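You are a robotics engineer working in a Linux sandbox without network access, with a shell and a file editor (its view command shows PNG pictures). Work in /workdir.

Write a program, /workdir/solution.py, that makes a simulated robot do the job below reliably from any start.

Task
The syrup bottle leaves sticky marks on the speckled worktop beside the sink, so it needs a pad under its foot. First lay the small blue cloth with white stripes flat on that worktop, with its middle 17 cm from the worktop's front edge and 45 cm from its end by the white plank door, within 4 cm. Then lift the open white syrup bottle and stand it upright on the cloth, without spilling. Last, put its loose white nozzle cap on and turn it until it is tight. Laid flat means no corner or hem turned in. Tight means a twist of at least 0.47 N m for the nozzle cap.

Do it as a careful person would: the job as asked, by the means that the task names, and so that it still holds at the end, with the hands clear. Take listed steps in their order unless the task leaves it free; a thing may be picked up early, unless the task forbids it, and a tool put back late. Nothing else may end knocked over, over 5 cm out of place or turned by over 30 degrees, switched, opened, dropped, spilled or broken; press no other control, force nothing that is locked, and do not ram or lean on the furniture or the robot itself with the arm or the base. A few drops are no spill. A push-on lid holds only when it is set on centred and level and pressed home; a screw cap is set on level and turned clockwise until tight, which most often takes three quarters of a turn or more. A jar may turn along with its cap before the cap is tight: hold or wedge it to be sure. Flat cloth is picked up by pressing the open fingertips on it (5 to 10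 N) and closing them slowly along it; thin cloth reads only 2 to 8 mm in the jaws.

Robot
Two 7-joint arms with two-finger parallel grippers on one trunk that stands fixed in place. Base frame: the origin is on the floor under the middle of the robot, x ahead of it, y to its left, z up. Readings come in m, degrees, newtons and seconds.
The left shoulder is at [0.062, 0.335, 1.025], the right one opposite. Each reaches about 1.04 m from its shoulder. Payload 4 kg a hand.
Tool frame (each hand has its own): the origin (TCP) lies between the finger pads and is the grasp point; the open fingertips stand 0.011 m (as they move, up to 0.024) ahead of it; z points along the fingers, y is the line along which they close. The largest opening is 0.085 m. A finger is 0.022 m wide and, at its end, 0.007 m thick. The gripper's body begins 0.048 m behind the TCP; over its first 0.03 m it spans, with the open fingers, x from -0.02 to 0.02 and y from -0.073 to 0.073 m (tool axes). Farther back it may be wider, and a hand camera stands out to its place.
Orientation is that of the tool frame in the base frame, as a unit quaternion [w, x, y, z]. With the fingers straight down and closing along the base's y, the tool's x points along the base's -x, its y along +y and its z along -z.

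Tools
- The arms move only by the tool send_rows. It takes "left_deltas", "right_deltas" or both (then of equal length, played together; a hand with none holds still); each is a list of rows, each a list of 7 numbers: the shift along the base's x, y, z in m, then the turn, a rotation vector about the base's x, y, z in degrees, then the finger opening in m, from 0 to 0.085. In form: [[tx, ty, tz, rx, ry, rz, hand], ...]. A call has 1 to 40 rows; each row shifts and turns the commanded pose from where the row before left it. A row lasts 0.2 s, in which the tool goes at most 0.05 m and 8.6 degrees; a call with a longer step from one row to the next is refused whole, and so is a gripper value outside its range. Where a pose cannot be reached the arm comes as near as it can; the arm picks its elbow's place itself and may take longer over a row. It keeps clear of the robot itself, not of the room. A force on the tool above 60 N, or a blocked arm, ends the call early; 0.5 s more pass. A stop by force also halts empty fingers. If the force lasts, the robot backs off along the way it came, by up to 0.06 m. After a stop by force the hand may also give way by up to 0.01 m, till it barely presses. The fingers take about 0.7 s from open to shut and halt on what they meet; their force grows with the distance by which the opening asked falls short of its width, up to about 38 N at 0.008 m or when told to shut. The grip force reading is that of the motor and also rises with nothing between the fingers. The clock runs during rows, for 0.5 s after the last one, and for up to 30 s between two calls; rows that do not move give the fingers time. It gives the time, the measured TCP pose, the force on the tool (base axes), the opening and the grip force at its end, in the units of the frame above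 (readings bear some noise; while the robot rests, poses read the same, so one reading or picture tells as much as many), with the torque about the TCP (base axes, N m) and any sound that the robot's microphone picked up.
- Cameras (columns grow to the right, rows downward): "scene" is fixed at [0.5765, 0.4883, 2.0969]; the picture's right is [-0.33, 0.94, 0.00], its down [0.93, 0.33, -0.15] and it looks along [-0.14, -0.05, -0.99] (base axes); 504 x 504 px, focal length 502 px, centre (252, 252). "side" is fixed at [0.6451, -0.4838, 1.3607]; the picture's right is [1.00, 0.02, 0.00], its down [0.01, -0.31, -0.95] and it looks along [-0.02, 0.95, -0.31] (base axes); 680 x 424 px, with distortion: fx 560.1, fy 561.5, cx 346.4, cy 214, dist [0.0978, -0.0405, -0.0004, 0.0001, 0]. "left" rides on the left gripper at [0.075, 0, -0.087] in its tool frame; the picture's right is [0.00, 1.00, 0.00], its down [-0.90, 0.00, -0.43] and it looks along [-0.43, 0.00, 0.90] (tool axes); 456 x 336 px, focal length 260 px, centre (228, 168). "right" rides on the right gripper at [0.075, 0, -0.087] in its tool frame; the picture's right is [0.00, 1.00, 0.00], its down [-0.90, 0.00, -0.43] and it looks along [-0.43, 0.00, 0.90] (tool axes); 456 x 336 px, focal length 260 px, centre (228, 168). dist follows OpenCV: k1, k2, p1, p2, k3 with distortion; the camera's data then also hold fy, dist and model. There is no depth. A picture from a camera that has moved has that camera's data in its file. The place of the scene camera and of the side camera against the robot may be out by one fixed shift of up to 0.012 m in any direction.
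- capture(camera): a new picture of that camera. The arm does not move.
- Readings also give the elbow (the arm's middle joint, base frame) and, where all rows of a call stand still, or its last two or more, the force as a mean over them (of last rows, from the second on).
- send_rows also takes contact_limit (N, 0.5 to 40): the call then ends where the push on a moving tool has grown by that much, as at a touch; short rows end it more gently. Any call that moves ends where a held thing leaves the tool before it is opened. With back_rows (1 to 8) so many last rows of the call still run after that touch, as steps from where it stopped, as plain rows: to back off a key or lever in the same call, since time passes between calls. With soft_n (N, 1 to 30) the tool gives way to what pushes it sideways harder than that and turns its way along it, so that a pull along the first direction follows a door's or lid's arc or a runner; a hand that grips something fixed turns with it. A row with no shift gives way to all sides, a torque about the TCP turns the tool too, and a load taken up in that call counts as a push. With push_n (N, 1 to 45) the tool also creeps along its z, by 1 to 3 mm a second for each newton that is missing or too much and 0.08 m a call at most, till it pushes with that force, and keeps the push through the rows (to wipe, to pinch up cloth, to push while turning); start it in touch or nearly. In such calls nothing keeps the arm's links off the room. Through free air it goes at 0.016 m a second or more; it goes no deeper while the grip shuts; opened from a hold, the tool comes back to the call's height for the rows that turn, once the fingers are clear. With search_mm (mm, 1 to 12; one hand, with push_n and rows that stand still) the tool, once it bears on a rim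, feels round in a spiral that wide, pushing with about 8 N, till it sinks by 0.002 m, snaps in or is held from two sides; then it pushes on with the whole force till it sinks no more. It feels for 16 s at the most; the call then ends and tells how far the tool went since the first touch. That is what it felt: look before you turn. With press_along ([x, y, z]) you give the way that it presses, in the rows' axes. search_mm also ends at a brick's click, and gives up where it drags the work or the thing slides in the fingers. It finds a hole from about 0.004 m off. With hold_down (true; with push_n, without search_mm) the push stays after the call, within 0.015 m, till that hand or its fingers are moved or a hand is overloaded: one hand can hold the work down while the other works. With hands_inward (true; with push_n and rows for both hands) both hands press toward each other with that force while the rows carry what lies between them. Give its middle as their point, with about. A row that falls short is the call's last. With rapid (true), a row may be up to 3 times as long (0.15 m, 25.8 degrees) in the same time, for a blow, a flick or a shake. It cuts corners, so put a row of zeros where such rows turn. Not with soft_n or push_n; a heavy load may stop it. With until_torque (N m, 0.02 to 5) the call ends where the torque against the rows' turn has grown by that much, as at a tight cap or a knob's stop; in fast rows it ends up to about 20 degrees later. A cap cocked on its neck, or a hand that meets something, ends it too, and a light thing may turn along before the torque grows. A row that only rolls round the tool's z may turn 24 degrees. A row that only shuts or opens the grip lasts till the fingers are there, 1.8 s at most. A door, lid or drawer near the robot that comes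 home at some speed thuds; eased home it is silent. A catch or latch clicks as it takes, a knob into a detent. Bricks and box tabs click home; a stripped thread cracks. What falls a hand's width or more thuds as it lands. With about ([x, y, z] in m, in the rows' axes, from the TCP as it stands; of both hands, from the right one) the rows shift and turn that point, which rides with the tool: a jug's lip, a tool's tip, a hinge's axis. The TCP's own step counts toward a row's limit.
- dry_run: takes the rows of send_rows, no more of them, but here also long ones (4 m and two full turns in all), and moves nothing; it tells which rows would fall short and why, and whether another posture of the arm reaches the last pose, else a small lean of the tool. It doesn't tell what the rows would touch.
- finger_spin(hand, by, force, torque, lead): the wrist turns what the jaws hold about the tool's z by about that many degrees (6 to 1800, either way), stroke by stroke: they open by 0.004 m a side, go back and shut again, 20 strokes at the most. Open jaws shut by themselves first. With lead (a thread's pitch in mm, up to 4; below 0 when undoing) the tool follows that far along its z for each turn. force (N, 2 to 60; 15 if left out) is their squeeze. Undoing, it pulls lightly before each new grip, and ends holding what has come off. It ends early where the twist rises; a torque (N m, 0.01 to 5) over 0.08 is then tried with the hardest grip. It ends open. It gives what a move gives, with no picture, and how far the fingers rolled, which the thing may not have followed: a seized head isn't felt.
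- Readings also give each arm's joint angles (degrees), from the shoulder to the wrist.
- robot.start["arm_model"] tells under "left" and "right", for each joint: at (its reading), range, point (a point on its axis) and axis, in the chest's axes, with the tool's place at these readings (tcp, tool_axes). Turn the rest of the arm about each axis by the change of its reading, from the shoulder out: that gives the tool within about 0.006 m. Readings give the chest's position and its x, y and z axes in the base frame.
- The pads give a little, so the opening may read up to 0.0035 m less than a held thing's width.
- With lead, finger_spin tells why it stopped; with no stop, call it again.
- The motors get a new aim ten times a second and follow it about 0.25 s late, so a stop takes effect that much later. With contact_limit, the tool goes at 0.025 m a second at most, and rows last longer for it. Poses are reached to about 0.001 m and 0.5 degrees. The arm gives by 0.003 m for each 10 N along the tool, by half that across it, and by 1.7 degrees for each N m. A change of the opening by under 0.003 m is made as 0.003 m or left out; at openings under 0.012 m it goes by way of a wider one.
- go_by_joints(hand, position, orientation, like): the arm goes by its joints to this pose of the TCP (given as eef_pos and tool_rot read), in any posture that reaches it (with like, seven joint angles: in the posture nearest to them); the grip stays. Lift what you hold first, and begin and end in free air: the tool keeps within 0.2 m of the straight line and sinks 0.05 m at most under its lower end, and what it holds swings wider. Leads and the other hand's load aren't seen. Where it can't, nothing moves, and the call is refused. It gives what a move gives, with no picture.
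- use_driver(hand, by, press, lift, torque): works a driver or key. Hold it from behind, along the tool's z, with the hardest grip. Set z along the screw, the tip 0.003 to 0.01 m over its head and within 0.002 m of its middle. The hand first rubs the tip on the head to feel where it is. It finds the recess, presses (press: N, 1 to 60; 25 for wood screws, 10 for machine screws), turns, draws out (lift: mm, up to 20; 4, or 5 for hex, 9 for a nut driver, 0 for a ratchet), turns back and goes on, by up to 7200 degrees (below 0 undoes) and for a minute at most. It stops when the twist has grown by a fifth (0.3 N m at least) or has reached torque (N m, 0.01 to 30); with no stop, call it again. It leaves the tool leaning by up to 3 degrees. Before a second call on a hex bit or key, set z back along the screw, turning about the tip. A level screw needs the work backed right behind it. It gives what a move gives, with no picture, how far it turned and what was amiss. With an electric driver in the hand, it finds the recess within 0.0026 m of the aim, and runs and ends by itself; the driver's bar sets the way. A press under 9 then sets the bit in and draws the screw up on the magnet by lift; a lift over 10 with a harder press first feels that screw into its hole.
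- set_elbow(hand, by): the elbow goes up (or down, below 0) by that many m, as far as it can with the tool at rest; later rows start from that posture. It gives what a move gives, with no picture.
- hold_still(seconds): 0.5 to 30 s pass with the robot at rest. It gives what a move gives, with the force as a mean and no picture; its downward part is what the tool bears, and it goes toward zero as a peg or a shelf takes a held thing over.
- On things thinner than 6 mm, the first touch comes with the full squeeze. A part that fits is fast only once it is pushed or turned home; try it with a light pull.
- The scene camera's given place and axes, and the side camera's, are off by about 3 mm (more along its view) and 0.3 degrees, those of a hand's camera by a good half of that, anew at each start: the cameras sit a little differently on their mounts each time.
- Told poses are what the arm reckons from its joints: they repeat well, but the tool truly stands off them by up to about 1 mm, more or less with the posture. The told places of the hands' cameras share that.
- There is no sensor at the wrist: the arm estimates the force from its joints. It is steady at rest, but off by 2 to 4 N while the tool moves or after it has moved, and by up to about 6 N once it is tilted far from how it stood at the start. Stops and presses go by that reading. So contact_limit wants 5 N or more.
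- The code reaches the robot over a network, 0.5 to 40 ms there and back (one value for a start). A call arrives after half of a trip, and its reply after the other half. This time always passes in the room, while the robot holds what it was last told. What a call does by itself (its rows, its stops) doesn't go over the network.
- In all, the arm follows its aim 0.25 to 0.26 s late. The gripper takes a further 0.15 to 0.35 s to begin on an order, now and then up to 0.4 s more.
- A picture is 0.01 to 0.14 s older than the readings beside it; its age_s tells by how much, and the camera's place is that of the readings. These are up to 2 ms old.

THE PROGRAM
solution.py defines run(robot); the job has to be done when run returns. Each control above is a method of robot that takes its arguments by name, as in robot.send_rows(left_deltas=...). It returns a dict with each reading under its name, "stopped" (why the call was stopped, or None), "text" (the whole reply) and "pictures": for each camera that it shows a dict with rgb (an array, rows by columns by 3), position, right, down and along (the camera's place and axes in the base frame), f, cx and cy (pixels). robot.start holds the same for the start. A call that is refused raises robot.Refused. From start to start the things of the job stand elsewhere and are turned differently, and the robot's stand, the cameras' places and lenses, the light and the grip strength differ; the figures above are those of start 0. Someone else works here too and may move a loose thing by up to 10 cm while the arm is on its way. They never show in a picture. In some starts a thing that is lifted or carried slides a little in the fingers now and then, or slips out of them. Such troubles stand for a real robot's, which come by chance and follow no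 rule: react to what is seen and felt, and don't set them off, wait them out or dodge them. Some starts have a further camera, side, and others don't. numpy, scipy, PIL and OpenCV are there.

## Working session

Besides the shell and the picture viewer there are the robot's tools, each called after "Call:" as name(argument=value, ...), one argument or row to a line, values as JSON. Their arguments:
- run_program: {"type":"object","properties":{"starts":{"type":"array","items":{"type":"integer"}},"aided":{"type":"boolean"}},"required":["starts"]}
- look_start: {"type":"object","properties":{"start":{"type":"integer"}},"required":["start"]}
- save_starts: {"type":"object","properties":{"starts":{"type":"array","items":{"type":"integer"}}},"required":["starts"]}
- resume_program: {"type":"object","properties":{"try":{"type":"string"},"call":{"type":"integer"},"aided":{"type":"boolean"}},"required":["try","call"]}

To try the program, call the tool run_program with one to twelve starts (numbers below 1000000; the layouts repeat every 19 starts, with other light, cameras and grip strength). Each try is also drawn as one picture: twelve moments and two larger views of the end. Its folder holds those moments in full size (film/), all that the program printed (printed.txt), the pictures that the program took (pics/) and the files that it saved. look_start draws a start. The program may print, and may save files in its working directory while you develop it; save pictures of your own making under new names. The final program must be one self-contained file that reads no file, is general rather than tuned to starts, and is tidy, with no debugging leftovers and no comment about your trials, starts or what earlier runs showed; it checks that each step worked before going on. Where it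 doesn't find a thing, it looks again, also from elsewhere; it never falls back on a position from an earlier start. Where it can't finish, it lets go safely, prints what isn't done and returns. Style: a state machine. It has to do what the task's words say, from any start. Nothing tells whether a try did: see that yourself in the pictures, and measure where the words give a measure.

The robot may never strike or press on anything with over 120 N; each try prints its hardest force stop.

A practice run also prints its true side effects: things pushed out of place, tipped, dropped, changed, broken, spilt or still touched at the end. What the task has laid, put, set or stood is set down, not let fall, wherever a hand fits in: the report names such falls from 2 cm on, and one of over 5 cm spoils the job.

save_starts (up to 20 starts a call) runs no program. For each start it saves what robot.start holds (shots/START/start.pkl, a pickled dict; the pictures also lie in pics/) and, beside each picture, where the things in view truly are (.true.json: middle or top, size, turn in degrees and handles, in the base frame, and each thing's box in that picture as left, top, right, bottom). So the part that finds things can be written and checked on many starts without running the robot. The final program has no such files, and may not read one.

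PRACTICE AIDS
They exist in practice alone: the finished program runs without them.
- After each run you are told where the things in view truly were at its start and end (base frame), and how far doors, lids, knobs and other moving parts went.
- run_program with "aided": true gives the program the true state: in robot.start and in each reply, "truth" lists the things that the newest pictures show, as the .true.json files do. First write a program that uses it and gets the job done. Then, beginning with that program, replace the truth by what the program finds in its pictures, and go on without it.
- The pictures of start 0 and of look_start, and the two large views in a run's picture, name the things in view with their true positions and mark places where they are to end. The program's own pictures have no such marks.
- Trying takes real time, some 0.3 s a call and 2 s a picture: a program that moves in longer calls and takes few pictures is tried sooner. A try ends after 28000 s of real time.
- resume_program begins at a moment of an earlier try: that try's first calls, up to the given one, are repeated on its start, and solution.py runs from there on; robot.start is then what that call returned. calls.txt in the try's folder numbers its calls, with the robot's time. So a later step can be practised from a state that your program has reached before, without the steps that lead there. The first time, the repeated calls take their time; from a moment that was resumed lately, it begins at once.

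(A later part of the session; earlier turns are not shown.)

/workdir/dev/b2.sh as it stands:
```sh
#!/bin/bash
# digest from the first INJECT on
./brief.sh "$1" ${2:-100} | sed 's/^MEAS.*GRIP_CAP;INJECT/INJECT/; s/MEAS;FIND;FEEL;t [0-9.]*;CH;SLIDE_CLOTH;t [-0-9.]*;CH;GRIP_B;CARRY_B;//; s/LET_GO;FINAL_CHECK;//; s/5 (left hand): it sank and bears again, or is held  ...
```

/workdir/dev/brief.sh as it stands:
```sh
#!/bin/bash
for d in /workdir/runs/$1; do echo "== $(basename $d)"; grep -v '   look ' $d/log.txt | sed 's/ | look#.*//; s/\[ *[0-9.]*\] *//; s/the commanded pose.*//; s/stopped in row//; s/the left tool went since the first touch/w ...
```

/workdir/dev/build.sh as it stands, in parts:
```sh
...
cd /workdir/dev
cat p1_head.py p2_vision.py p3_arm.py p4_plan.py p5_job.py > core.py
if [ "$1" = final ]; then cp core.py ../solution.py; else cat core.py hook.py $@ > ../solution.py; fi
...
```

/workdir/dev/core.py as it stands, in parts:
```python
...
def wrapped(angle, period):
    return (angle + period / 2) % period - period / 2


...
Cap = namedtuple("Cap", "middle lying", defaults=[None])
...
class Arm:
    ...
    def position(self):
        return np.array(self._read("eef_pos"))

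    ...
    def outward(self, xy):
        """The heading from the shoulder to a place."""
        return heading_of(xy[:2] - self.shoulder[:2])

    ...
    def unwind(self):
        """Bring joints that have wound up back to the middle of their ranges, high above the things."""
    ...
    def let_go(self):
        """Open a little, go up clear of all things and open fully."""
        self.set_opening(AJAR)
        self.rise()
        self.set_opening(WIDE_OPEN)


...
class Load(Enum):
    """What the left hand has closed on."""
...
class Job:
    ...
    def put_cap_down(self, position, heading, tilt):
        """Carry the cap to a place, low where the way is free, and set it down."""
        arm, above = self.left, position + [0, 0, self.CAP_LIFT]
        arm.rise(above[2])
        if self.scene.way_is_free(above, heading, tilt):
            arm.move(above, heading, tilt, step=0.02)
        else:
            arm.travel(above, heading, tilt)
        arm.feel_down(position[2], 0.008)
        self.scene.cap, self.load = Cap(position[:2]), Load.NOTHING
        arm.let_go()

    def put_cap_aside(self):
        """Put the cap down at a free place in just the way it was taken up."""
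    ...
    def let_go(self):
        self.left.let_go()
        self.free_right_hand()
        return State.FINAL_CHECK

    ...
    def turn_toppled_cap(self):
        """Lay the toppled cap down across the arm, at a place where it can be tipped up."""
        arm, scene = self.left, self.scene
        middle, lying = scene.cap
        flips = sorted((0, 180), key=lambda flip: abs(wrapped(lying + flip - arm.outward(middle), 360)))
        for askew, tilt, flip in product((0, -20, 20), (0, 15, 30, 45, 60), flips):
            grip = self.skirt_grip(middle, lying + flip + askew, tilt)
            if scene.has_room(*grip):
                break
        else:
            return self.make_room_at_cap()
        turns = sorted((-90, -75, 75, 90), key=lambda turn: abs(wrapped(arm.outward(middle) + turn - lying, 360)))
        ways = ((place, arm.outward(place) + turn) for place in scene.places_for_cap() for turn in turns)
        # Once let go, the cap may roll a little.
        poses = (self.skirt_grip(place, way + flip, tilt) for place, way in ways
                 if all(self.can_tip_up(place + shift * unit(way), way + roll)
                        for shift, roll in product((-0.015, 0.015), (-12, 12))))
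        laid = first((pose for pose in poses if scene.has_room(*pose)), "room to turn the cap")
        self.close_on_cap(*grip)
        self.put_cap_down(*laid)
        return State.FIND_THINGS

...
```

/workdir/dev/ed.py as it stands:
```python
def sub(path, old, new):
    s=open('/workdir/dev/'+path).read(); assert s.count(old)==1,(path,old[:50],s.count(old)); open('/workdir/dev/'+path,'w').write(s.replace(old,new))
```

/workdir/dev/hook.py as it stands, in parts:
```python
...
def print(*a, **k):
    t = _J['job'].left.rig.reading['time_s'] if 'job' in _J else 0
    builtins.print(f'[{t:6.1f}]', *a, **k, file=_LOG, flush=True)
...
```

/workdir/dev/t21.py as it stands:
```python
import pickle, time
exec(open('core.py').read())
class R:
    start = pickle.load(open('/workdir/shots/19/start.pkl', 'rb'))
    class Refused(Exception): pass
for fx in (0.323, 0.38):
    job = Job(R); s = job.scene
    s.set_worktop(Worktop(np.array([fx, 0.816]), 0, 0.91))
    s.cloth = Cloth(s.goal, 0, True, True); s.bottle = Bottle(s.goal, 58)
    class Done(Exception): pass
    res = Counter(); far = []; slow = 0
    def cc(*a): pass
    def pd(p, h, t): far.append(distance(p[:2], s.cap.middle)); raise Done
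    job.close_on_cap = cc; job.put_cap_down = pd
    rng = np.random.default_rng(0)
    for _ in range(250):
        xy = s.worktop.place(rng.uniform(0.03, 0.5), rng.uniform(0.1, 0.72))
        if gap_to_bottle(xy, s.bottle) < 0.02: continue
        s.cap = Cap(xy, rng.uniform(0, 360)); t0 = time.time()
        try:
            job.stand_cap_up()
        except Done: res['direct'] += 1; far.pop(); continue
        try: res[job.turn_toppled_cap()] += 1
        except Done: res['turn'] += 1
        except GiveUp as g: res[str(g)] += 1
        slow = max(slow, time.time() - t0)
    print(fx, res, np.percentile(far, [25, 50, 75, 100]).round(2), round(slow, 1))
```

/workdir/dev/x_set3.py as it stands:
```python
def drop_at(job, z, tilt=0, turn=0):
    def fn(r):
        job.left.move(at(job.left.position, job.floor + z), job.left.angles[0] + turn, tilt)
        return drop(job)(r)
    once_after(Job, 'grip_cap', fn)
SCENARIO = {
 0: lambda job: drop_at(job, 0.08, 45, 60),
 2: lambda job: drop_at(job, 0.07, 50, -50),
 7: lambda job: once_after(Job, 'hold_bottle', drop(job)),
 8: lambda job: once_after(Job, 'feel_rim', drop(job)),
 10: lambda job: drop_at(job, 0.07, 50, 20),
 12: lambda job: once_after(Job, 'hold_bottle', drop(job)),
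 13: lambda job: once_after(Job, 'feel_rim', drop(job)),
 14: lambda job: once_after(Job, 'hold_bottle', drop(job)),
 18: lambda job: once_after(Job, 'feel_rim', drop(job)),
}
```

Call:
run_program(
  starts=[0,2,7,8,10,12,13,14,18],
  aided=true,
)

```text
start 0: the program ran to its end; ended at 285 s after 176 calls; force stops 0; side effects: none; picture: runs/034_start0/film.png
truly, at the start (base frame, m): dish cloth middle [0.753, 0.447, 0.911], its own corners [[0.691, 0.515, 0.913], [0.688, 0.39, 0.912], [0.813, 0.382, 0.911], [0.815, 0.507, 0.912]], 100% lying open; left counter worktop top [0.688, 0.568, 0.91], turned -90.0 degrees; syrup bottle middle [0.631, 0.625, 0.983], turned -29.0 degrees; nozzle cap middle [0.53, 0.31, 0.94], turned 90.0 degrees; tap spout middle [0.85, -0.079, 1.182], turned to 0.0 degrees (shut 0.0, open 60.0)
truly, at the end (base frame, m): dish cloth middle [0.546, 0.473, 0.911], its own corners [[0.487, 0.543, 0.913], [0.478, 0.419, 0.912], [0.602, 0.403, 0.911], [0.611, 0.529, 0.912]], 100% lying open; left counter worktop top [0.688, 0.568, 0.91], turned -90.0 degrees; syrup bottle middle [0.546, 0.471, 0.984], turned 51.0 degrees; nozzle cap middle [0.546, 0.47, 1.07], turned 178.0 degrees; sponge middle [0.47, -0.44, 0.926]
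truly, parts that move: tap spout turns from 0 (shut) to 60 (open) degrees: 0 at the start, 0 to 0 on the way, 0 at the end; second light switch rocker turns from -7 (shut) to 7 (open) degrees: 7 at the start, 7 to 7 on the way, 7 at the end; light switch rocker turns from -7 (shut) to 7 (open) degrees: 7 at the start, 7 to 7 on the way, 7 at the end; fridge switch rocker turns from -7 (shut) to 7 (open) degrees: 7 at the start, 7 to 7 on the way, 7 at the end

start 2: the program ran to its end; ended at 310 s after 195 calls; force stops 0; side effects: none; picture: runs/034_start2/film.png
truly, at the start (base frame, m): dish cloth middle [0.704, 0.447, 0.911], its own corners [[0.641, 0.515, 0.913], [0.639, 0.39, 0.912], [0.763, 0.381, 0.911], [0.766, 0.507, 0.912]], 100% lying open; left counter worktop top [0.638, 0.568, 0.91], turned -90.0 degrees; syrup bottle middle [0.636, 0.721, 0.983], turned 110.0 degrees; nozzle cap middle [0.48, 0.31, 0.94], turned 90.0 degrees; tap spout middle [0.8, -0.079, 1.182], turned to 0.0 degrees (shut 0.0, open 60.0)
truly, at the end (base frame, m): dish cloth middle [0.496, 0.472, 0.911], its own corners [[0.433, 0.539, 0.913], [0.431, 0.414, 0.912], [0.556, 0.406, 0.911], [0.558, 0.532, 0.912]], 100% lying open; left counter worktop top [0.638, 0.568, 0.91], turned -90.0 degrees; syrup bottle middle [0.495, 0.471, 0.984], turned 47.0 degrees; nozzle cap middle [0.495, 0.472, 1.07], turned -60.0 degrees; sponge middle [0.42, -0.44, 0.926]; tap spout middle [0.8, -0.079, 1.182], turned to 0.0 degrees (shut 0.0, open 60.0)
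truly, parts that move: tap spout turns from 0 (shut) to 60 (open) degrees: 0 at the start, 0 to 0 on the way, 0 at the end; second light switch rocker turns from -7 (shut) to 7 (open) degrees: 7 at the start, 7 to 7 on the way, 7 at the end; light switch rocker turns from -7 (shut) to 7 (open) degrees: 7 at the start, 7 to 7 on the way, 7 at the end; fridge switch rocker turns from -7 (shut) to 7 (open) degrees: 7 at the start, 7 to 7 on the way, 7 at the end

start 7: the program ran to its end; ended at 358 s after 238 calls; force stops 0; side effects: none; picture: runs/034_start7/film.png
truly, at the start (base frame, m): dish cloth middle [0.753, 0.397, 0.911], its own corners [[0.691, 0.465, 0.913], [0.688, 0.34, 0.912], [0.813, 0.332, 0.911], [0.815, 0.457, 0.912]], 100% lying open; left counter worktop top [0.688, 0.518, 0.91], turned -90.0 degrees; syrup bottle middle [0.483, 0.594, 0.983], turned 46.0 degrees; nozzle cap middle [0.53, 0.26, 0.94], turned 90.0 degrees
truly, at the end (base frame, m): dish cloth middle [0.548, 0.417, 0.911], its own corners [[0.486, 0.484, 0.913], [0.483, 0.359, 0.912], [0.608, 0.351, 0.911], [0.61, 0.476, 0.912]], 100% lying open; left counter worktop top [0.688, 0.518, 0.91], turned -90.0 degrees; syrup bottle middle [0.548, 0.414, 0.984], turned 50.0 degrees; nozzle cap middle [0.548, 0.414, 1.07], turned 155.0 degrees; sponge middle [0.47, -0.49, 0.926]
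truly, parts that move: second light switch rocker turns from -7 (shut) to 7 (open) degrees: 7 at the start, 7 to 7 on the way, 7 at the end; fridge switch rocker turns from -7 (shut) to 7 (open) degrees: 7 at the start, 7 to 7 on the way, 7 at the end

start 8: the program ran to its end; ended at 504 s after 327 calls; force stops 0; side effects: none; picture: runs/034_start8/film.png
truly, at the start (base frame, m): dish cloth middle [0.704, 0.397, 0.911], its own corners [[0.641, 0.465, 0.913], [0.639, 0.34, 0.912], [0.763, 0.331, 0.911], [0.766, 0.457, 0.912]], 100% lying open; left counter worktop top [0.638, 0.518, 0.91], turned -90.0 degrees; syrup bottle middle [0.51, 0.546, 0.983], turned 85.0 degrees; nozzle cap middle [0.48, 0.26, 0.94], turned 90.0 degrees
truly, at the end (base frame, m): dish cloth middle [0.5, 0.423, 0.911], its own corners [[0.438, 0.49, 0.913], [0.435, 0.365, 0.912], [0.56, 0.356, 0.911], [0.562, 0.482, 0.912]], 100% lying open; left counter worktop top [0.638, 0.518, 0.91], turned -90.0 degrees; syrup bottle middle [0.503, 0.422, 0.984], turned 52.0 degrees; nozzle cap middle [0.503, 0.422, 1.07], turned -36.0 degrees; sponge middle [0.42, -0.49, 0.926]
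truly, parts that move: second light switch rocker turns from -7 (shut) to 7 (open) degrees: 7 at the start, 7 to 7 on the way, 7 at the end; light switch rocker turns from -7 (shut) to 7 (open) degrees: 7 at the start, 7 to 7 on the way, 7 at the end

start 10: the program ran to its end; ended at 343 s after 221 calls; force stops 0; side effects: none; picture: runs/034_start10/film.png
truly, at the start (base frame, m): dish cloth middle [0.703, 0.347, 0.911], its own corners [[0.641, 0.415, 0.913], [0.639, 0.29, 0.912], [0.763, 0.282, 0.911], [0.765, 0.407, 0.912]], 100% lying open; left counter worktop top [0.638, 0.468, 0.91], turned -90.0 degrees; syrup bottle middle [0.512, 0.603, 0.983], turned -8.0 degrees; nozzle cap middle [0.48, 0.21, 0.94], turned 90.0 degrees
truly, at the end (base frame, m): dish cloth middle [0.499, 0.372, 0.911], its own corners [[0.437, 0.44, 0.913], [0.433, 0.315, 0.912], [0.558, 0.305, 0.911], [0.562, 0.431, 0.912]], 100% lying open; left counter worktop top [0.638, 0.468, 0.91], turned -90.0 degrees; syrup bottle middle [0.499, 0.372, 0.984], turned 48.0 degrees; nozzle cap middle [0.498, 0.371, 1.07], turned 156.0 degrees
truly, parts that move: second light switch rocker turns from -7 (shut) to 7 (open) degrees: 7 at the start, 7 to 7 on the way, 7 at the end; light switch rocker turns from -7 (shut) to 7 (open) degrees: 7 at the start, 7 to 7 on the way, 7 at the end; fridge switch rocker turns from -7 (shut) to 7 (open) degrees: 7 at the start, 7 to 7 on the way, 7 at the end

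start 12: the program ran to its end; ended at 352 s after 217 calls; force stops 0; side effects: none; picture: runs/034_start12/film.png
truly, at the start (base frame, m): dish cloth middle [0.704, 0.397, 0.911], its own corners [[0.641, 0.465, 0.913], [0.639, 0.34, 0.912], [0.763, 0.331, 0.911], [0.766, 0.457, 0.912]], 100% lying open; left counter worktop top [0.638, 0.518, 0.91], turned -90.0 degrees; syrup bottle middle [0.56, 0.611, 0.983], turned -149.0 degrees; nozzle cap middle [0.48, 0.26, 0.94], turned 90.0 degrees; tap spout middle [0.8, -0.129, 1.182], turned to 0.0 degrees (shut 0.0, open 60.0)
truly, at the end (base frame, m): dish cloth middle [0.497, 0.422, 0.911], its own corners [[0.433, 0.488, 0.913], [0.433, 0.363, 0.912], [0.557, 0.357, 0.911], [0.557, 0.482, 0.912]], 100% lying open; left counter worktop top [0.638, 0.518, 0.91], turned -90.0 degrees; syrup bottle middle [0.499, 0.421, 0.984], turned -124.0 degrees; nozzle cap middle [0.499, 0.421, 1.07], turned -75.0 degrees; sponge middle [0.42, -0.49, 0.926]
truly, parts that move: tap spout turns from 0 (shut) to 60 (open) degrees: 0 at the start, 0 to 0 on the way, 0 at the end; second light switch rocker turns from -7 (shut) to 7 (open) degrees: 7 at the start, 7 to 7 on the way, 7 at the end; light switch rocker turns from -7 (shut) to 7 (open) degrees: 7 at the start, 7 to 7 on the way, 7 at the end

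start 13: the program ran to its end; ended at 388 s after 261 calls; force stops 0; side effects: none; picture: runs/034_start13/film.png
truly, at the start (base frame, m): dish cloth middle [0.704, 0.397, 0.911], its own corners [[0.641, 0.465, 0.913], [0.639, 0.34, 0.912], [0.763, 0.331, 0.911], [0.766, 0.457, 0.912]], 100% lying open; left counter worktop top [0.638, 0.518, 0.91], turned -90.0 degrees; syrup bottle middle [0.481, 0.534, 0.983], turned -43.0 degrees; nozzle cap middle [0.48, 0.26, 0.94], turned 90.0 degrees
truly, at the end (base frame, m): dish cloth middle [0.494, 0.422, 0.911], its own corners [[0.431, 0.489, 0.913], [0.429, 0.364, 0.912], [0.553, 0.356, 0.911], [0.555, 0.482, 0.912]], 100% lying open; left counter worktop top [0.638, 0.518, 0.91], turned -90.0 degrees; syrup bottle middle [0.494, 0.421, 0.984], turned -130.0 degrees; nozzle cap middle [0.494, 0.421, 1.07], turned 28.0 degrees; tap spout middle [0.8, -0.129, 1.182], turned to 0.0 degrees (shut 0.0, open 60.0); sponge middle [0.42, -0.49, 0.926]
truly, parts that move: tap spout turns from 0 (shut) to 60 (open) degrees: 0 at the start, 0 to 0 on the way, 0 at the end; fridge switch rocker turns from -7 (shut) to 7 (open) degrees: 7 at the start, 7 to 7 on the way, 7 at the end

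start 14: the program ran to its end; ended at 348 s after 219 calls; force stops 0; side effects: none; picture: runs/034_start14/film.png
truly, at the start (base frame, m): dish cloth middle [0.704, 0.347, 0.911], its own corners [[0.641, 0.415, 0.913], [0.639, 0.29, 0.912], [0.763, 0.281, 0.911], [0.766, 0.407, 0.912]], 100% lying open; left counter worktop top [0.638, 0.468, 0.91], turned -90.0 degrees; syrup bottle middle [0.653, 0.513, 0.983], turned -143.0 degrees; nozzle cap middle [0.48, 0.21, 0.94], turned 90.0 degrees
truly, at the end (base frame, m): dish cloth middle [0.496, 0.373, 0.911], its own corners [[0.434, 0.44, 0.913], [0.431, 0.315, 0.912], [0.555, 0.306, 0.911], [0.558, 0.432, 0.912]], 100% lying open; left counter worktop top [0.638, 0.468, 0.91], turned -90.0 degrees; syrup bottle middle [0.496, 0.369, 0.984], turned -126.0 degrees; nozzle cap middle [0.496, 0.369, 1.07], turned 37.0 degrees; tap spout middle [0.8, -0.179, 1.182], turned to 0.0 degrees (shut 0.0, open 60.0)
truly, parts that move: tap spout turns from 0 (shut) to 60 (open) degrees: 0 at the start, 0 to 0 on the way, 0 at the end; second light switch rocker turns from -7 (shut) to 7 (open) degrees: 7 at the start, 7 to 7 on the way, 7 at the end; light switch rocker turns from -7 (shut) to 7 (open) degrees: 7 at the start, 7 to 7 on the way, 7 at the end; fridge switch rocker turns from -7 (shut) to 7 (open) degrees: 7 at the start, 7 to 7 on the way, 7 at the end

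start 18: the program ran to its end; ended at 356 s after 225 calls; force stops 0; side effects: none; picture: runs/034_start18/film.png
truly, at the start (base frame, m): dish cloth middle [0.754, 0.447, 0.911], its own corners [[0.691, 0.515, 0.913], [0.689, 0.39, 0.912], [0.813, 0.381, 0.911], [0.816, 0.507, 0.912]], 100% lying open; left counter worktop top [0.688, 0.568, 0.91], turned -90.0 degrees; syrup bottle middle [0.587, 0.564, 0.983], turned -25.0 degrees; nozzle cap middle [0.53, 0.31, 0.94], turned 90.0 degrees; tap spout middle [0.85, -0.079, 1.182], turned to 0.0 degrees (shut 0.0, open 60.0)
truly, at the end (base frame, m): dish cloth middle [0.548, 0.461, 0.911], its own corners [[0.486, 0.529, 0.913], [0.482, 0.404, 0.912], [0.607, 0.395, 0.911], [0.61, 0.52, 0.912]], 100% lying open; left counter worktop top [0.688, 0.568, 0.91], turned -90.0 degrees; syrup bottle middle [0.55, 0.461, 0.984], turned 56.0 degrees; nozzle cap middle [0.549, 0.461, 1.07], turned 99.0 degrees; sponge middle [0.47, -0.44, 0.926]
truly, parts that move: tap spout turns from 0 (shut) to 60 (open) degrees: 0 at the start, 0 to 0 on the way, 0 at the end; second light switch rocker turns from -7 (shut) to 7 (open) degrees: 7 at the start, 7 to 7 on the way, 7 at the end; light switch rocker turns from -7 (shut) to 7 (open) degrees: 7 at the start, 7 to 7 on the way, 7 at the end
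```

```bash
cd /workdir/dev && ./b2.sh '034*' 100 1500
```

```text
== 034_start0
INJECT after grip_cap;GRIP_CAP: injected slip;RECOVER;FIND;CH;STAND;t -2.2;FIND;CH;CHECK_B;GRIP_CAP;HOLD_B;FEEL_RIM;t 13.0;SET_CAP_ON;t -0.4; TIGHTEN; [351.0, 5, rose];twist 0.78 in 2;The job is done.;
== 034_start10
INJECT after grip_cap;GRIP_CAP: injected slip;RECOVER;FIND;CH;STAND;TURN;TURN: the cap moved;RECOVER;FIND;CH;STAND;TURN;t 0.3;FIND;CH;STAND;t -2.0;FIND;CH;CHECK_B;GRIP_CAP;HOLD_B;FEEL_RIM;t 13.5;SET_CAP_ON;t -0.2; TIGHTEN; [339.0, 5, rose];twist 0.67 in 5;The job is done.;
== 034_start12
t 0.6;CHECK_B;GRIP_CAP;HOLD_B;INJECT after hold_bottle; [heard: thud];HOLD_B: injected slip;RECOVER;FIND;CH;STAND;TURN;t 0.2;FIND;CH;STAND;t -2.3;FIND;CH;CHECK_B;GRIP_CAP;HOLD_B;FEEL_RIM;t 13.8;SET_CAP_ON;t -0.1; TIGHTEN; [348.0, 5, rose];twist 0.73 in 2;The job is done.;
== 034_start13
t -0.6;CHECK_B;GRIP_CAP;HOLD_B;FEEL_RIM;t 13.3;INJECT after feel_rim; [heard: thud];FEEL_RIM: injected slip;RECOVER;FIND;CH;CHECK_B;GRIP_CAP;CLEAR_B;GRIP_B;CARRY_B;t -1.4;FIND;CH;CLEAR_CAP;t -0.2;FIND;CH;GRIP_B;CARRY_B;t -0.3;CHECK_B;GRIP_CAP;HOLD_B;FEEL_RIM;t 13.3;SET_CAP_ON;t -13.1;TIGHTEN; [332.0, 4, rose];twist 0.89 in 6;The job is done.;
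== 034_start14
t -0.4;CHECK_B;GRIP_CAP;HOLD_B;INJECT after hold_bottle; [heard: thud];HOLD_B: injected slip;RECOVER;FIND;CH;STAND;TURN;t 3.0;FIND;CH;STAND;t -2.2;FIND;CH;CHECK_B;GRIP_CAP;HOLD_B;FEEL_RIM;t 8.4;SET_CAP_ON;t -13.5;TIGHTEN; [348.0, 5, rose];twist 0.81 in 3;The job is done.;
== 034_start18
t -0.3;CHECK_B;GRIP_CAP;HOLD_B;FEEL_RIM;t 13.2;INJECT after feel_rim; [heard: thud];FEEL_RIM: injected slip;RECOVER;FIND;CH;STAND;TURN;t -0.5;FIND;CH;STAND;t -2.3;FIND;CH;CHECK_B;GRIP_CAP;HOLD_B;FEEL_RIM;t 13.1;SET_CAP_ON;t -12.7;TIGHTEN; [312.0, 4, rose];twist 0.65 in 2;The job is done.;
== 034_start2
INJECT after grip_cap;GRIP_CAP: injected slip;RECOVER;FIND;CH;STAND;TURN;!joints [37, 49, 58, 61, 14, 117, -110];!joints [38, 49, 58, 62, 14, 117, -110]; [heard: thud, thud,  32 (left hand): the held thing left the tool; ;TURN: NOGO:  32 (left hand): the held thing left the tool; ;RECOVER;FIND;CH;CHECK_B;GRIP_CAP;HOLD_B;FEEL_RIM;t 12.7;SET_CAP_ON;t -12.9;TIGHTEN; [321.0, 4, rose];twist 0.67 in 2;The job is done.;
== 034_start7
t -0.2;CHECK_B;GRIP_CAP;HOLD_B;INJECT after hold_bottle; [heard: thud];HOLD_B: injected slip;RECOVER;FIND;CH;STAND;TURN;TURN: the cap moved;RECOVER;FIND;CH;STAND;TURN;t 0.0;FIND;CH;STAND;t -2.4;FIND;CH;CHECK_B;GRIP_CAP;HOLD_B;FEEL_RIM;t 12.6;SET_CAP_ON;t -12.9;TIGHTEN; [321.0, 4, rose];twist 0.72 in 4;The job is done.;
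== 034_start8
t 0.7;CHECK_B;GRIP_CAP;HOLD_B;FEEL_RIM;t 12.9;INJECT after feel_rim; [heard: thud];FEEL_RIM: injected slip;RECOVER;FIND;CH;STAND;TURN; [OOR: row 20 (row 20: joint 6 at its end (1 is;!joints [25, 54, 74, 34, -10, 117, -91];TURN: NOGO: out of reach;RECOVER;!joints [25, 54, 74, 34, -10, 117, -91];!joints [25, 54, 74, 34, -10, 117, -91]; [OOR: row 1 (row 1: joint 6 at its end (1 is a;!joints [22, 51, 57, 32, 1, 118, -96];FIND;CH;STAND;TURN; [OOR: row 20 (row 20: joint 6 at its end (1 is;!joints [21, 50, 52, 33, 5, 117, -96];TURN: NOGO: out of reach;RECOVER;!joints [21, 50, 52, 33, 5, 117, -96];!joints [21, 50, 52, 33, 5, 117, -96]; [OOR: row 1 (row 1: joint 6 at its end (1 is a;!joints [22, 50, 56, 32, 2, 117, -94];FIND;CH;STAND;TURN; [OOR: row 20 (row 20: joint 6 at its end (1 is;!joints [25, 54, 74, 34, -10, 117, -91];TURN: NOGO: out of reach;RECOVER;!joints [25, 54, 74, 34, -10, 117, -91];!joints [25, 54, 74, 34, -10, 117, -91]; [OOR: row 1 (row 1: joint 6 at its end (1 is a;!joints [22, 51, 57, 32, 2, 118, -96];FIND;CH;STAND;TURN; [OOR: row 20 (row 20: joint 6 at its end (1 is;!joints [22, 51, 56, 33, 2, 117, -94];TURN: NOGO: out of reach;RECOVER;!joints [22, 51, 56, 33, 2, 117, -94];!joints [22, 51, 56, 33, 2, 117, -94]; [OOR: row 1 (row 1: joint 6 at its end (1 is a;!joints [22, 49, 52, 33, 6, 117, -96];FIND;CH;STAND;TURN;CLEAR_B;GRIP_B;CARRY_B;t -2.2;FIND;CH;STAND;TURN;t 0.1;FIND;CH;STAND;t -2.2;FIND;CH;GRIP_B;CARRY_B;t -1.1;CHECK_B;GRIP_CAP;HOLD_B;FEEL_RIM;t 12.2;SET_CAP_
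```

```bash
cd /workdir/runs; sed -n '/INJECT/,$p' 034_start2/log.txt | cut -c1-230 | head -24; echo; sed -n '/INJECT/,$p' 034_start8/log.txt | cut -c1-230 | head -30
```

```text
[ 111.7] INJECT after grip_cap
[ 117.4] GRIP_CAP: injected slip
[ 117.4] RECOVER | look# 20 cloth [[0.4973, 0.4725], 85, True, True] bottle [[0.497, 0.4732], 52, False] cap [[0.4797, 0.3105], None] floor 0.9087 w 0.0
[ 128.1]    look joints go_by_joints [2.0, 15.0, -1.0, 65.0, 0.0, 100.0, -0.0]
[ 129.4] FIND_THINGS | look# 20 cloth [[0.4973, 0.4725], 85, True, True] bottle [[0.497, 0.4732], 52, False] cap [[0.4797, 0.3105], None] floor 0.9087 w 0.0851
[ 131.4]    look 20 {'cloth': ([0.497, 0.472, 0.911], None, None), 'bottle': ([0.497, 0.473, 0.984], 56.0, 0), 'cap': ([0.425, 0.407, 0.923], 21.0, 109)}
[ 135.0]    look 21 {'cloth': ([0.497, 0.472, 0.911], None, None), 'bottle': ([0.497, 0.473, 0.984], 56.0, 0), 'cap': ([0.425, 0.407, 0.923], 21.0, 109)}
[ 139.8]    look 22 {'cloth': ([0.497, 0.472, 0.911], None, None), 'bottle': ([0.497, 0.473, 0.984], 56.0, 0), 'cap': ([0.425, 0.407, 0.923], 21.0, 109)}
[ 143.7]    look 23 {'cloth': ([0.497, 0.472, 0.911], None, None), 'bottle': ([0.497, 0.473, 0.984], 56.0, 0), 'cap': ([0.425, 0.407, 0.923], 21.0, 109)}
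[ 145.2]    look 24 {'cloth': ([0.497, 0.472, 0.911], None, None), 'bottle': ([0.497, 0.473, 0.984], 56.0, 0), 'cap': ([0.425, 0.407, 0.923], 21.0, 109)}
[ 147.4]    look 25 {'cloth': ([0.497, 0.472, 0.911], None, None), 'bottle': ([0.497, 0.473, 0.984], 56.0, 0), 'cap': ([0.425, 0.407, 0.923], 21.0, 109)}
[ 147.4] CHOOSE_STEP | look# 26 cloth [[0.4973, 0.4725], 85, True, True] bottle [[0.4964, 0.473], 54, False] cap [[0.4396, 0.3917], 314] floor 0.9087 w 0.0851
[ 149.7]    look 26 {'cloth': ([0.497, 0.472, 0.911], None, None), 'bottle': ([0.497, 0.473, 0.984], 56.0, 0), 'cap': ([0.425, 0.407, 0.923], 21.0, 109)}
[ 149.7] STAND_CAP_UP | look# 27 cloth [[0.4964, 0.4719], 87, True, True] bottle [[0.4964, 0.473], 54, False] cap [[0.4396, 0.3917], 314] floor 0.9087 w 0.0851
[ 149.7] TURN_TOPPLED_CAP | look# 27 cloth [[0.4964, 0.4719], 87, True, True] bottle [[0.4964, 0.473], 54, False] cap [[0.4396, 0.3917], 314] floor 0.9087 w 0.0851
[ 155.2]    !joints [37, 49, 58, 61, 14, 117, -110]
[ 156.6]    look 27 {'cloth': ([0.497, 0.472, 0.911], None, None), 'bottle': ([0.497, 0.473, 0.984], 56.0, 0), 'cap': ([0.425, 0.407, 0.923], 21.0, 109)}
[ 158.7]    look 28 {'cloth': ([0.497, 0.472, 0.911], None, None), 'bottle': ([0.497, 0.473, 0.984], 56.0, 0), 'cap': ([0.425, 0.407, 0.923], 21.0, 109)}
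[ 166.2]    !joints [38, 49, 58, 62, 14, 117, -110]
[ 172.9]    ! send_rows ['heard: thud, thud', 'stopped in row 32 (left hand): the held thing left the tool; the commanded pose is now the measured one']
[ 172.9] TURN_TOPPLED_CAP: the left hand did not get through: stopped in row 32 (left hand): the held thing left the tool; the commanded pose is now the measured one
[ 172.9] RECOVER | look# 29 cloth [[0.4964, 0.4719], 87, True, True] bottle [[0.4964, 0.473], 54, False] cap [[0.4396, 0.3917], 314] floor 0.9087 w 0.0
[ 181.5]    look joints go_by_joints [5.0, 16.0, 3.0, 63.0, -1.0, 100.0, 1.0]
[ 182.6] FIND_THINGS | look# 29 cloth [[0.4964, 0.4719], 87, True, True] bottle [[0.4964, 0.473], 54, False] cap [[0.4396, 0.3917], 314] floor 0.9087 w 0.0851

[ 131.0] INJECT after feel_rim
[ 132.1]    ! send_rows ['heard: thud']
[ 133.6] FEEL_RIM: injected slip
[ 133.6] RECOVER | look# 24 cloth [[0.5005, 0.421], 90, True, True] bottle [[0.5012, 0.4216], 60, False] cap [[0.4805, 0.2607], None] floor 0.9104 w 0.0
[ 151.2] FIND_THINGS | look# 24 cloth [[0.5005, 0.421], 90, True, True] bottle [[0.5012, 0.4216], 60, False] cap [[0.4805, 0.2607], None] floor 0.9104 w 0.0853
[ 152.5]    look 24 {'cloth': ([0.5, 0.422, 0.911], None, None), 'bottle': ([0.502, 0.421, 0.984], 59.0, 0), 'cap': ([0.561, 0.439, 0.923], 71.0, 108)}
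[ 154.9]    look 25 {'cloth': ([0.5, 0.422, 0.911], None, None), 'bottle': ([0.502, 0.421, 0.984], 59.0, 0), 'cap': ([0.561, 0.439, 0.923], 71.0, 108)}
[ 160.3]    look 26 {'cloth': ([0.5, 0.422, 0.911], None, None), 'bottle': ([0.502, 0.421, 0.984], 59.0, 0), 'cap': ([0.561, 0.439, 0.923], 71.0, 108)}
[ 164.8]    look 27 {'cloth': ([0.5, 0.422, 0.911], None, None), 'bottle': ([0.502, 0.421, 0.984], 59.0, 0), 'cap': ([0.561, 0.439, 0.923], 71.0, 108)}
[ 166.3]    look 28 {'cloth': ([0.5, 0.422, 0.911], None, None), 'bottle': ([0.502, 0.421, 0.984], 59.0, 0), 'cap': ([0.561, 0.439, 0.923], 71.0, 108)}
[ 168.9]    look 29 {'cloth': ([0.5, 0.422, 0.911], None, None), 'bottle': ([0.502, 0.421, 0.984], 59.0, 0), 'cap': ([0.561, 0.439, 0.923], 71.0, 108)}
[ 168.9] CHOOSE_STEP | look# 30 cloth [[0.5005, 0.421], 90, True, True] bottle [[0.5014, 0.421], 59, False] cap [[0.581, 0.428], 329] floor 0.9104 w 0.0853
[ 172.0]    look 30 {'cloth': ([0.5, 0.422, 0.911], None, None), 'bottle': ([0.502, 0.421, 0.984], 59.0, 0), 'cap': ([0.561, 0.439, 0.923], 71.0, 108)}
[ 172.0] STAND_CAP_UP | look# 31 cloth [[0.502, 0.4217], 0, True, True] bottle [[0.5014, 0.421], 59, False] cap [[0.581, 0.428], 329] floor 0.9104 w 0.0853
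[ 172.0] TURN_TOPPLED_CAP | look# 31 cloth [[0.502, 0.4217], 0, True, True] bottle [[0.5014, 0.421], 59, False] cap [[0.581, 0.428], 329] floor 0.9104 w 0.0853
[ 179.5]    ! send_rows ['left hand out of reach, approached as far as the arm can: row 20 (row 20: joint 6 at its end (1 is at the shou']
[ 179.5]    !joints [25, 54, 74, 34, -10, 117, -91]
[ 179.5] TURN_TOPPLED_CAP: the left hand did not get through: out of reach
[ 179.5] RECOVER | look# 31 cloth [[0.502, 0.4217], 0, True, True] bottle [[0.5014, 0.421], 59, False] cap [[0.581, 0.428], 329] floor 0.9104 w 0.0601
[ 180.2]    !joints [25, 54, 74, 34, -10, 117, -91]
[ 181.0]    !joints [25, 54, 74, 34, -10, 117, -91]
[ 182.0]    ! send_rows ['left hand out of reach, approached as far as the arm can: row 1 (row 1: joint 6 at its end (1 is at the should']
[ 182.0]    !joints [22, 51, 57, 32, 1, 118, -96]
[ 187.8]    look joints go_by_joints [0.0, 24.0, 21.0, 50.0, -10.0, 97.0, 6.0]
[ 189.0] FIND_THINGS | look# 31 cloth [[0.502, 0.4217], 0, True, True] bottle [[0.5014, 0.421], 59, False] cap [[0.581, 0.428], 329] floor 0.9104 w 0.0853
[ 190.3]    look 31 {'cloth': ([0.5, 0.422, 0.911], None, None), 'bottle': ([0.502, 0.421, 0.984], 59.0, 0), 'cap': ([0.561, 0.439, 0.923], 71.0, 108)}
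[ 192.6]    look 32 {'cloth': ([0.5, 0.422, 0.911], None, None), 'bottle': ([0.502, 0.421, 0.984], 59.0, 0), 'cap': ([0.561, 0.439, 0.923], 71.0, 108)}
[ 192.6] CHOOSE_STEP | look# 33 cloth [[0.502, 0.4217], 0, True, True] bottle [[0.5014, 0.4212], 61, False] cap [[0.581, 0.428], 329] floor 0.9104 w 0.0853
[ 195.2]    look 33 {'cloth': ([0.5, 0.422, 0.911], None, None), 'bottle': ([0.502, 0.421, 0.984], 59.0, 0), 'cap': ([0.561, 0.439, 0.923], 71.0, 108)}
[ 195.2] STAND_CAP_UP | look# 34 cloth [[0.502, 0.4217], 0, True, True] bottle [[0.5014, 0.4212], 61, False] cap [[0.581, 0.428], 329] floor 0.9104 w 0.0853
```

```bash
cd /workdir/dev && python3 - <<'EOF'
from ed import sub
sub('p5_job.py', '''        flips = sorted((0, 180), key=lambda flip: abs(wrapped(lying + flip - arm.outward(middle), 360)))
        for askew, tilt, flip in product((0, -20, 20), (0, 15, 30, 45, 60), flips):
''', '''        outward, inward = sorted((0, 180), key=lambda flip: abs(wrapped(lying + flip - arm.outward(middle), 360)))
        stances = [(outward, 0), (inward, 0)] + [(outward, tilt) for tilt in (15, 30, 45, 60)]
        for askew, (flip, tilt) in product((0, -20, 20), stances):
''')
sub('p5_job.py', '''        self.scene.cap, self.load = Cap(position[:2]), Load.NOTHING
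        arm.let_go()
''', '''        self.scene.cap, self.load = Cap(position[:2]), Load.NOTHING
        arm.let_go()
        arm.unwind()
''')
EOF
./build.sh x_faults.py x_set3.py && python3 t21.py; awk 'length > 120 {print FILENAME": "FNR}' p*.py; python3 -m pyflakes core.py 2>&1 | head; python3 - <<'EOF'
import re
s = open('/workdir/dev/core.py').read()
for n in set(re.findall(r'^\s*(?:def |class )?([A-Za-z_]+)(?: =|\()', s, re.M)):
    if len(re.findall(r'\b' + n + r'\b', s, re.I)) < 2: print('once:', n)
EOF
```

```text
0.323 Counter({'turn': 202, 'direct': 22, <State.CLEAR_BOTTLE: 16>: 14, 'the cap lies where the hand cannot take it': 3}) [0.04 0.1  0.14 0.26] 0.4
0.38 Counter({'turn': 201, 'direct': 19, <State.CLEAR_BOTTLE: 16>: 14, 'the cap lies where the hand cannot take it': 7}) [0.08 0.13 0.2  0.5 ] 0.7
p5_job.py: 344
python3.13: No module named pyflakes
```

Call:
run_program(
  starts=[2,8,21,26,27,31,32,33,37],
  aided=true,
)

```text
start 2: the program ran to its end; ended at 324 s after 218 calls; force stops 0; side effects: none; picture: runs/035_start2/film.png
truly, at the start (base frame, m): dish cloth middle [0.704, 0.447, 0.911], its own corners [[0.641, 0.515, 0.913], [0.639, 0.39, 0.912], [0.763, 0.381, 0.911], [0.766, 0.507, 0.912]], 100% lying open; left counter worktop top [0.638, 0.568, 0.91], turned -90.0 degrees; syrup bottle middle [0.636, 0.721, 0.983], turned 110.0 degrees; nozzle cap middle [0.48, 0.31, 0.94], turned 90.0 degrees; tap spout middle [0.8, -0.079, 1.182], turned to 0.0 degrees (shut 0.0, open 60.0)
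truly, at the end (base frame, m): dish cloth middle [0.494, 0.474, 0.911], its own corners [[0.431, 0.541, 0.913], [0.43, 0.416, 0.912], [0.554, 0.409, 0.911], [0.556, 0.534, 0.912]], 100% lying open; left counter worktop top [0.638, 0.568, 0.91], turned -90.0 degrees; syrup bottle middle [0.497, 0.472, 0.984], turned 49.0 degrees; nozzle cap middle [0.497, 0.472, 1.07], turned 24.0 degrees; sponge middle [0.42, -0.44, 0.926]; tap spout middle [0.8, -0.079, 1.182], turned to 0.0 degrees (shut 0.0, open 60.0)
truly, parts that move: tap spout turns from 0 (shut) to 60 (open) degrees: 0 at the start, 0 to 0 on the way, 0 at the end; second light switch rocker turns from -7 (shut) to 7 (open) degrees: 7 at the start, 7 to 7 on the way, 7 at the end; light switch rocker turns from -7 (shut) to 7 (open) degrees: 7 at the start, 7 to 7 on the way, 7 at the end; fridge switch rocker turns from -7 (shut) to 7 (open) degrees: 7 at the start, 7 to 7 on the way, 7 at the end

start 8: the program ran to its end; ended at 356 s after 227 calls; force stops 0; side effects: none; picture: runs/035_start8/film.png
truly, at the start (base frame, m): dish cloth middle [0.704, 0.397, 0.911], its own corners [[0.641, 0.465, 0.913], [0.639, 0.34, 0.912], [0.763, 0.331, 0.911], [0.766, 0.457, 0.912]], 100% lying open; left counter worktop top [0.638, 0.518, 0.91], turned -90.0 degrees; syrup bottle middle [0.51, 0.546, 0.983], turned 85.0 degrees; nozzle cap middle [0.48, 0.26, 0.94], turned 90.0 degrees
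truly, at the end (base frame, m): dish cloth middle [0.497, 0.422, 0.911], its own corners [[0.435, 0.49, 0.913], [0.432, 0.365, 0.912], [0.556, 0.356, 0.911], [0.559, 0.481, 0.912]], 100% lying open; left counter worktop top [0.638, 0.518, 0.91], turned -90.0 degrees; syrup bottle middle [0.498, 0.418, 0.984], turned 51.0 degrees; nozzle cap middle [0.498, 0.419, 1.07], turned -127.0 degrees; sponge middle [0.42, -0.49, 0.926]
truly, parts that move: second light switch rocker turns from -7 (shut) to 7 (open) degrees: 7 at the start, 7 to 7 on the way, 7 at the end; light switch rocker turns from -7 (shut) to 7 (open) degrees: 7 at the start, 7 to 7 on the way, 7 at the end

start 21: the program ran to its end; ended at 382 s after 257 calls; force stops 0; side effects: none; picture: runs/035_start21/film.png
truly, at the start (base frame, m): dish cloth middle [0.703, 0.447, 0.911], its own corners [[0.641, 0.515, 0.913], [0.638, 0.39, 0.912], [0.763, 0.382, 0.911], [0.765, 0.507, 0.912]], 100% lying open; left counter worktop top [0.638, 0.568, 0.91], turned -90.0 degrees; syrup bottle middle [0.636, 0.721, 0.983], turned 110.0 degrees; nozzle cap middle [0.48, 0.31, 0.94], turned 90.0 degrees; tap spout middle [0.8, -0.079, 1.182], turned to 0.0 degrees (shut 0.0, open 60.0)
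truly, at the end (base frame, m): dish cloth middle [0.501, 0.472, 0.911], its own corners [[0.439, 0.54, 0.913], [0.436, 0.415, 0.912], [0.56, 0.405, 0.911], [0.564, 0.531, 0.912]], 100% lying open; left counter worktop top [0.638, 0.568, 0.91], turned -90.0 degrees; syrup bottle middle [0.505, 0.473, 0.984], turned 49.0 degrees; nozzle cap middle [0.505, 0.473, 1.07], turned 77.0 degrees; sponge middle [0.42, -0.44, 0.926]; tap spout middle [0.8, -0.079, 1.182], turned to 0.0 degrees (shut 0.0, open 60.0)
truly, parts that move: tap spout turns from 0 (shut) to 60 (open) degrees: 0 at the start, 0 to 0 on the way, 0 at the end

start 26: the program ran to its end; ended at 365 s after 234 calls; force stops 0; side effects: none; picture: runs/035_start26/film.png
truly, at the start (base frame, m): dish cloth middle [0.754, 0.397, 0.911], its own corners [[0.691, 0.465, 0.913], [0.689, 0.34, 0.912], [0.813, 0.331, 0.911], [0.816, 0.457, 0.912]], 100% lying open; left counter worktop top [0.688, 0.518, 0.91], turned -90.0 degrees; syrup bottle middle [0.483, 0.594, 0.983], turned 46.0 degrees; nozzle cap middle [0.53, 0.26, 0.94], turned 90.0 degrees
truly, at the end (base frame, m): dish cloth middle [0.549, 0.426, 0.911], its own corners [[0.487, 0.494, 0.913], [0.483, 0.369, 0.912], [0.607, 0.359, 0.911], [0.611, 0.484, 0.912]], 100% lying open; left counter worktop top [0.688, 0.518, 0.91], turned -90.0 degrees; syrup bottle middle [0.547, 0.421, 0.984], turned 44.0 degrees; nozzle cap middle [0.548, 0.422, 1.07], turned 169.0 degrees; sponge middle [0.47, -0.49, 0.926]
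truly, parts that move: second light switch rocker turns from -7 (shut) to 7 (open) degrees: 7 at the start, 7 to 7 on the way, 7 at the end; light switch rocker turns from -7 (shut) to 7 (open) degrees: 7 at the start, 7 to 7 on the way, 7 at the end; fridge switch rocker turns from -7 (shut) to 7 (open) degrees: 7 at the start, 7 to 7 on the way, 7 at the end

start 27: the program ran to its end; ended at 407 s after 270 calls; force stops 0; side effects: none; picture: runs/035_start27/film.png
truly, at the start (base frame, m): dish cloth middle [0.703, 0.397, 0.911], its own corners [[0.641, 0.465, 0.913], [0.638, 0.34, 0.912], [0.763, 0.332, 0.911], [0.765, 0.457, 0.912]], 100% lying open; left counter worktop top [0.638, 0.518, 0.91], turned -90.0 degrees; syrup bottle middle [0.51, 0.546, 0.983], turned 85.0 degrees; nozzle cap middle [0.48, 0.26, 0.94], turned 90.0 degrees; tap spout middle [0.8, -0.129, 1.182], turned to 0.0 degrees (shut 0.0, open 60.0)
truly, at the end (base frame, m): dish cloth middle [0.497, 0.421, 0.911], its own corners [[0.434, 0.488, 0.913], [0.433, 0.363, 0.912], [0.558, 0.356, 0.911], [0.559, 0.482, 0.912]], 100% lying open; left counter worktop top [0.638, 0.518, 0.91], turned -90.0 degrees; syrup bottle middle [0.498, 0.422, 0.984], turned 50.0 degrees; nozzle cap middle [0.498, 0.422, 1.07], turned -3.0 degrees; tap spout middle [0.8, -0.129, 1.182], turned to 0.0 degrees (shut 0.0, open 60.0); sponge middle [0.42, -0.49, 0.926]
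truly, parts that move: tap spout turns from 0 (shut) to 60 (open) degrees: 0 at the start, 0 to 0 on the way, 0 at the end; second light switch rocker turns from -7 (shut) to 7 (open) degrees: 7 at the start, 7 to 7 on the way, 7 at the end; light switch rocker turns from -7 (shut) to 7 (open) degrees: 7 at the start, 7 to 7 on the way, 7 at the end; fridge switch rocker turns from -7 (shut) to 7 (open) degrees: 7 at the start, 7 to 7 on the way, 7 at the end

start 31: the program ran to its end; ended at 366 s after 219 calls; force stops 0; side effects: none; picture: runs/035_start31/film.png
truly, at the start (base frame, m): dish cloth middle [0.704, 0.397, 0.911], its own corners [[0.641, 0.465, 0.913], [0.639, 0.34, 0.912], [0.763, 0.331, 0.911], [0.766, 0.457, 0.912]], 100% lying open; left counter worktop top [0.638, 0.518, 0.91], turned -90.0 degrees; syrup bottle middle [0.56, 0.611, 0.983], turned -149.0 degrees; nozzle cap middle [0.48, 0.26, 0.94], turned 90.0 degrees
truly, at the end (base frame, m): dish cloth middle [0.497, 0.42, 0.911], its own corners [[0.434, 0.487, 0.913], [0.432, 0.362, 0.912], [0.557, 0.355, 0.911], [0.558, 0.48, 0.912]], 100% lying open; left counter worktop top [0.638, 0.518, 0.91], turned -90.0 degrees; syrup bottle middle [0.501, 0.415, 0.984], turned -130.0 degrees; nozzle cap middle [0.501, 0.415, 1.07], turned -9.0 degrees; sponge middle [0.42, -0.49, 0.926]
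truly, parts that move: fridge switch rocker turns from -7 (shut) to 7 (open) degrees: 7 at the start, 7 to 7 on the way, 7 at the end

start 32: the program ran to its end; ended at 437 s after 291 calls; force stops 0; side effects: none; picture: runs/035_start32/film.png
truly, at the start (base frame, m): dish cloth middle [0.704, 0.397, 0.911], its own corners [[0.641, 0.465, 0.913], [0.639, 0.34, 0.912], [0.763, 0.331, 0.911], [0.766, 0.457, 0.912]], 100% lying open; left counter worktop top [0.638, 0.518, 0.91], turned -90.0 degrees; syrup bottle middle [0.481, 0.534, 0.983], turned -43.0 degrees; nozzle cap middle [0.48, 0.26, 0.94], turned 90.0 degrees
truly, at the end (base frame, m): dish cloth middle [0.496, 0.421, 0.911], its own corners [[0.433, 0.488, 0.913], [0.432, 0.363, 0.912], [0.556, 0.355, 0.911], [0.558, 0.481, 0.912]], 100% lying open; left counter worktop top [0.638, 0.518, 0.91], turned -90.0 degrees; syrup bottle middle [0.493, 0.417, 0.984], turned -127.0 degrees; nozzle cap middle [0.493, 0.417, 1.07], turned -73.0 degrees; tap spout middle [0.8, -0.129, 1.182], turned to 0.0 degrees (shut 0.0, open 60.0); sponge middle [0.42, -0.49, 0.926]
truly, parts that move: tap spout turns from 0 (shut) to 60 (open) degrees: 0 at the start, 0 to 0 on the way, 0 at the end

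start 33: the program ran to its end; ended at 351 s after 217 calls; force stops 0; side effects: none; picture: runs/035_start33/film.png
truly, at the start (base frame, m): dish cloth middle [0.704, 0.347, 0.911], its own corners [[0.641, 0.415, 0.913], [0.639, 0.29, 0.912], [0.763, 0.281, 0.911], [0.766, 0.407, 0.912]], 100% lying open; left counter worktop top [0.638, 0.468, 0.91], turned -90.0 degrees; syrup bottle middle [0.653, 0.513, 0.983], turned -143.0 degrees; nozzle cap middle [0.48, 0.21, 0.94], turned 90.0 degrees
truly, at the end (base frame, m): dish cloth middle [0.497, 0.375, 0.911], its own corners [[0.433, 0.442, 0.913], [0.433, 0.316, 0.912], [0.558, 0.311, 0.911], [0.558, 0.436, 0.912]], 100% lying open; left counter worktop top [0.638, 0.468, 0.91], turned -90.0 degrees; syrup bottle middle [0.496, 0.374, 0.984], turned -119.0 degrees; nozzle cap middle [0.495, 0.374, 1.07], turned -165.0 degrees; tap spout middle [0.8, -0.179, 1.182], turned to 0.0 degrees (shut 0.0, open 60.0)
truly, parts that move: tap spout turns from 0 (shut) to 60 (open) degrees: 0 at the start, 0 to 0 on the way, 0 at the end; second light switch rocker turns from -7 (shut) to 7 (open) degrees: 7 at the start, 7 to 7 on the way, 7 at the end; light switch rocker turns from -7 (shut) to 7 (open) degrees: 7 at the start, 7 to 7 on the way, 7 at the end; fridge switch rocker turns from -7 (shut) to 7 (open) degrees: 7 at the start, 7 to 7 on the way, 7 at the end

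start 37: the program ran to its end; ended at 424 s after 268 calls; force stops 0; side effects: none; picture: runs/035_start37/film.png
truly, at the start (base frame, m): dish cloth middle [0.753, 0.447, 0.911], its own corners [[0.691, 0.515, 0.913], [0.688, 0.39, 0.912], [0.813, 0.382, 0.911], [0.815, 0.507, 0.912]], 100% lying open; left counter worktop top [0.688, 0.568, 0.91], turned -90.0 degrees; syrup bottle middle [0.587, 0.564, 0.983], turned -25.0 degrees; nozzle cap middle [0.53, 0.31, 0.94], turned 90.0 degrees; tap spout middle [0.85, -0.079, 1.182], turned to 0.0 degrees (shut 0.0, open 60.0)
truly, at the end (base frame, m): dish cloth middle [0.547, 0.457, 0.911], its own corners [[0.484, 0.523, 0.913], [0.483, 0.398, 0.912], [0.608, 0.392, 0.911], [0.608, 0.517, 0.912]], 100% lying open; left counter worktop top [0.688, 0.568, 0.91], turned -90.0 degrees; syrup bottle middle [0.548, 0.458, 0.984], turned 50.0 degrees; nozzle cap middle [0.548, 0.459, 1.07], turned -1.0 degrees; sponge middle [0.47, -0.44, 0.926]
truly, parts that move: tap spout turns from 0 (shut) to 60 (open) degrees: 0 at the start, 0 to 0 on the way, 0 at the end; fridge switch rocker turns from -7 (shut) to 7 (open) degrees: 7 at the start, 7 to 7 on the way, 7 at the end
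```

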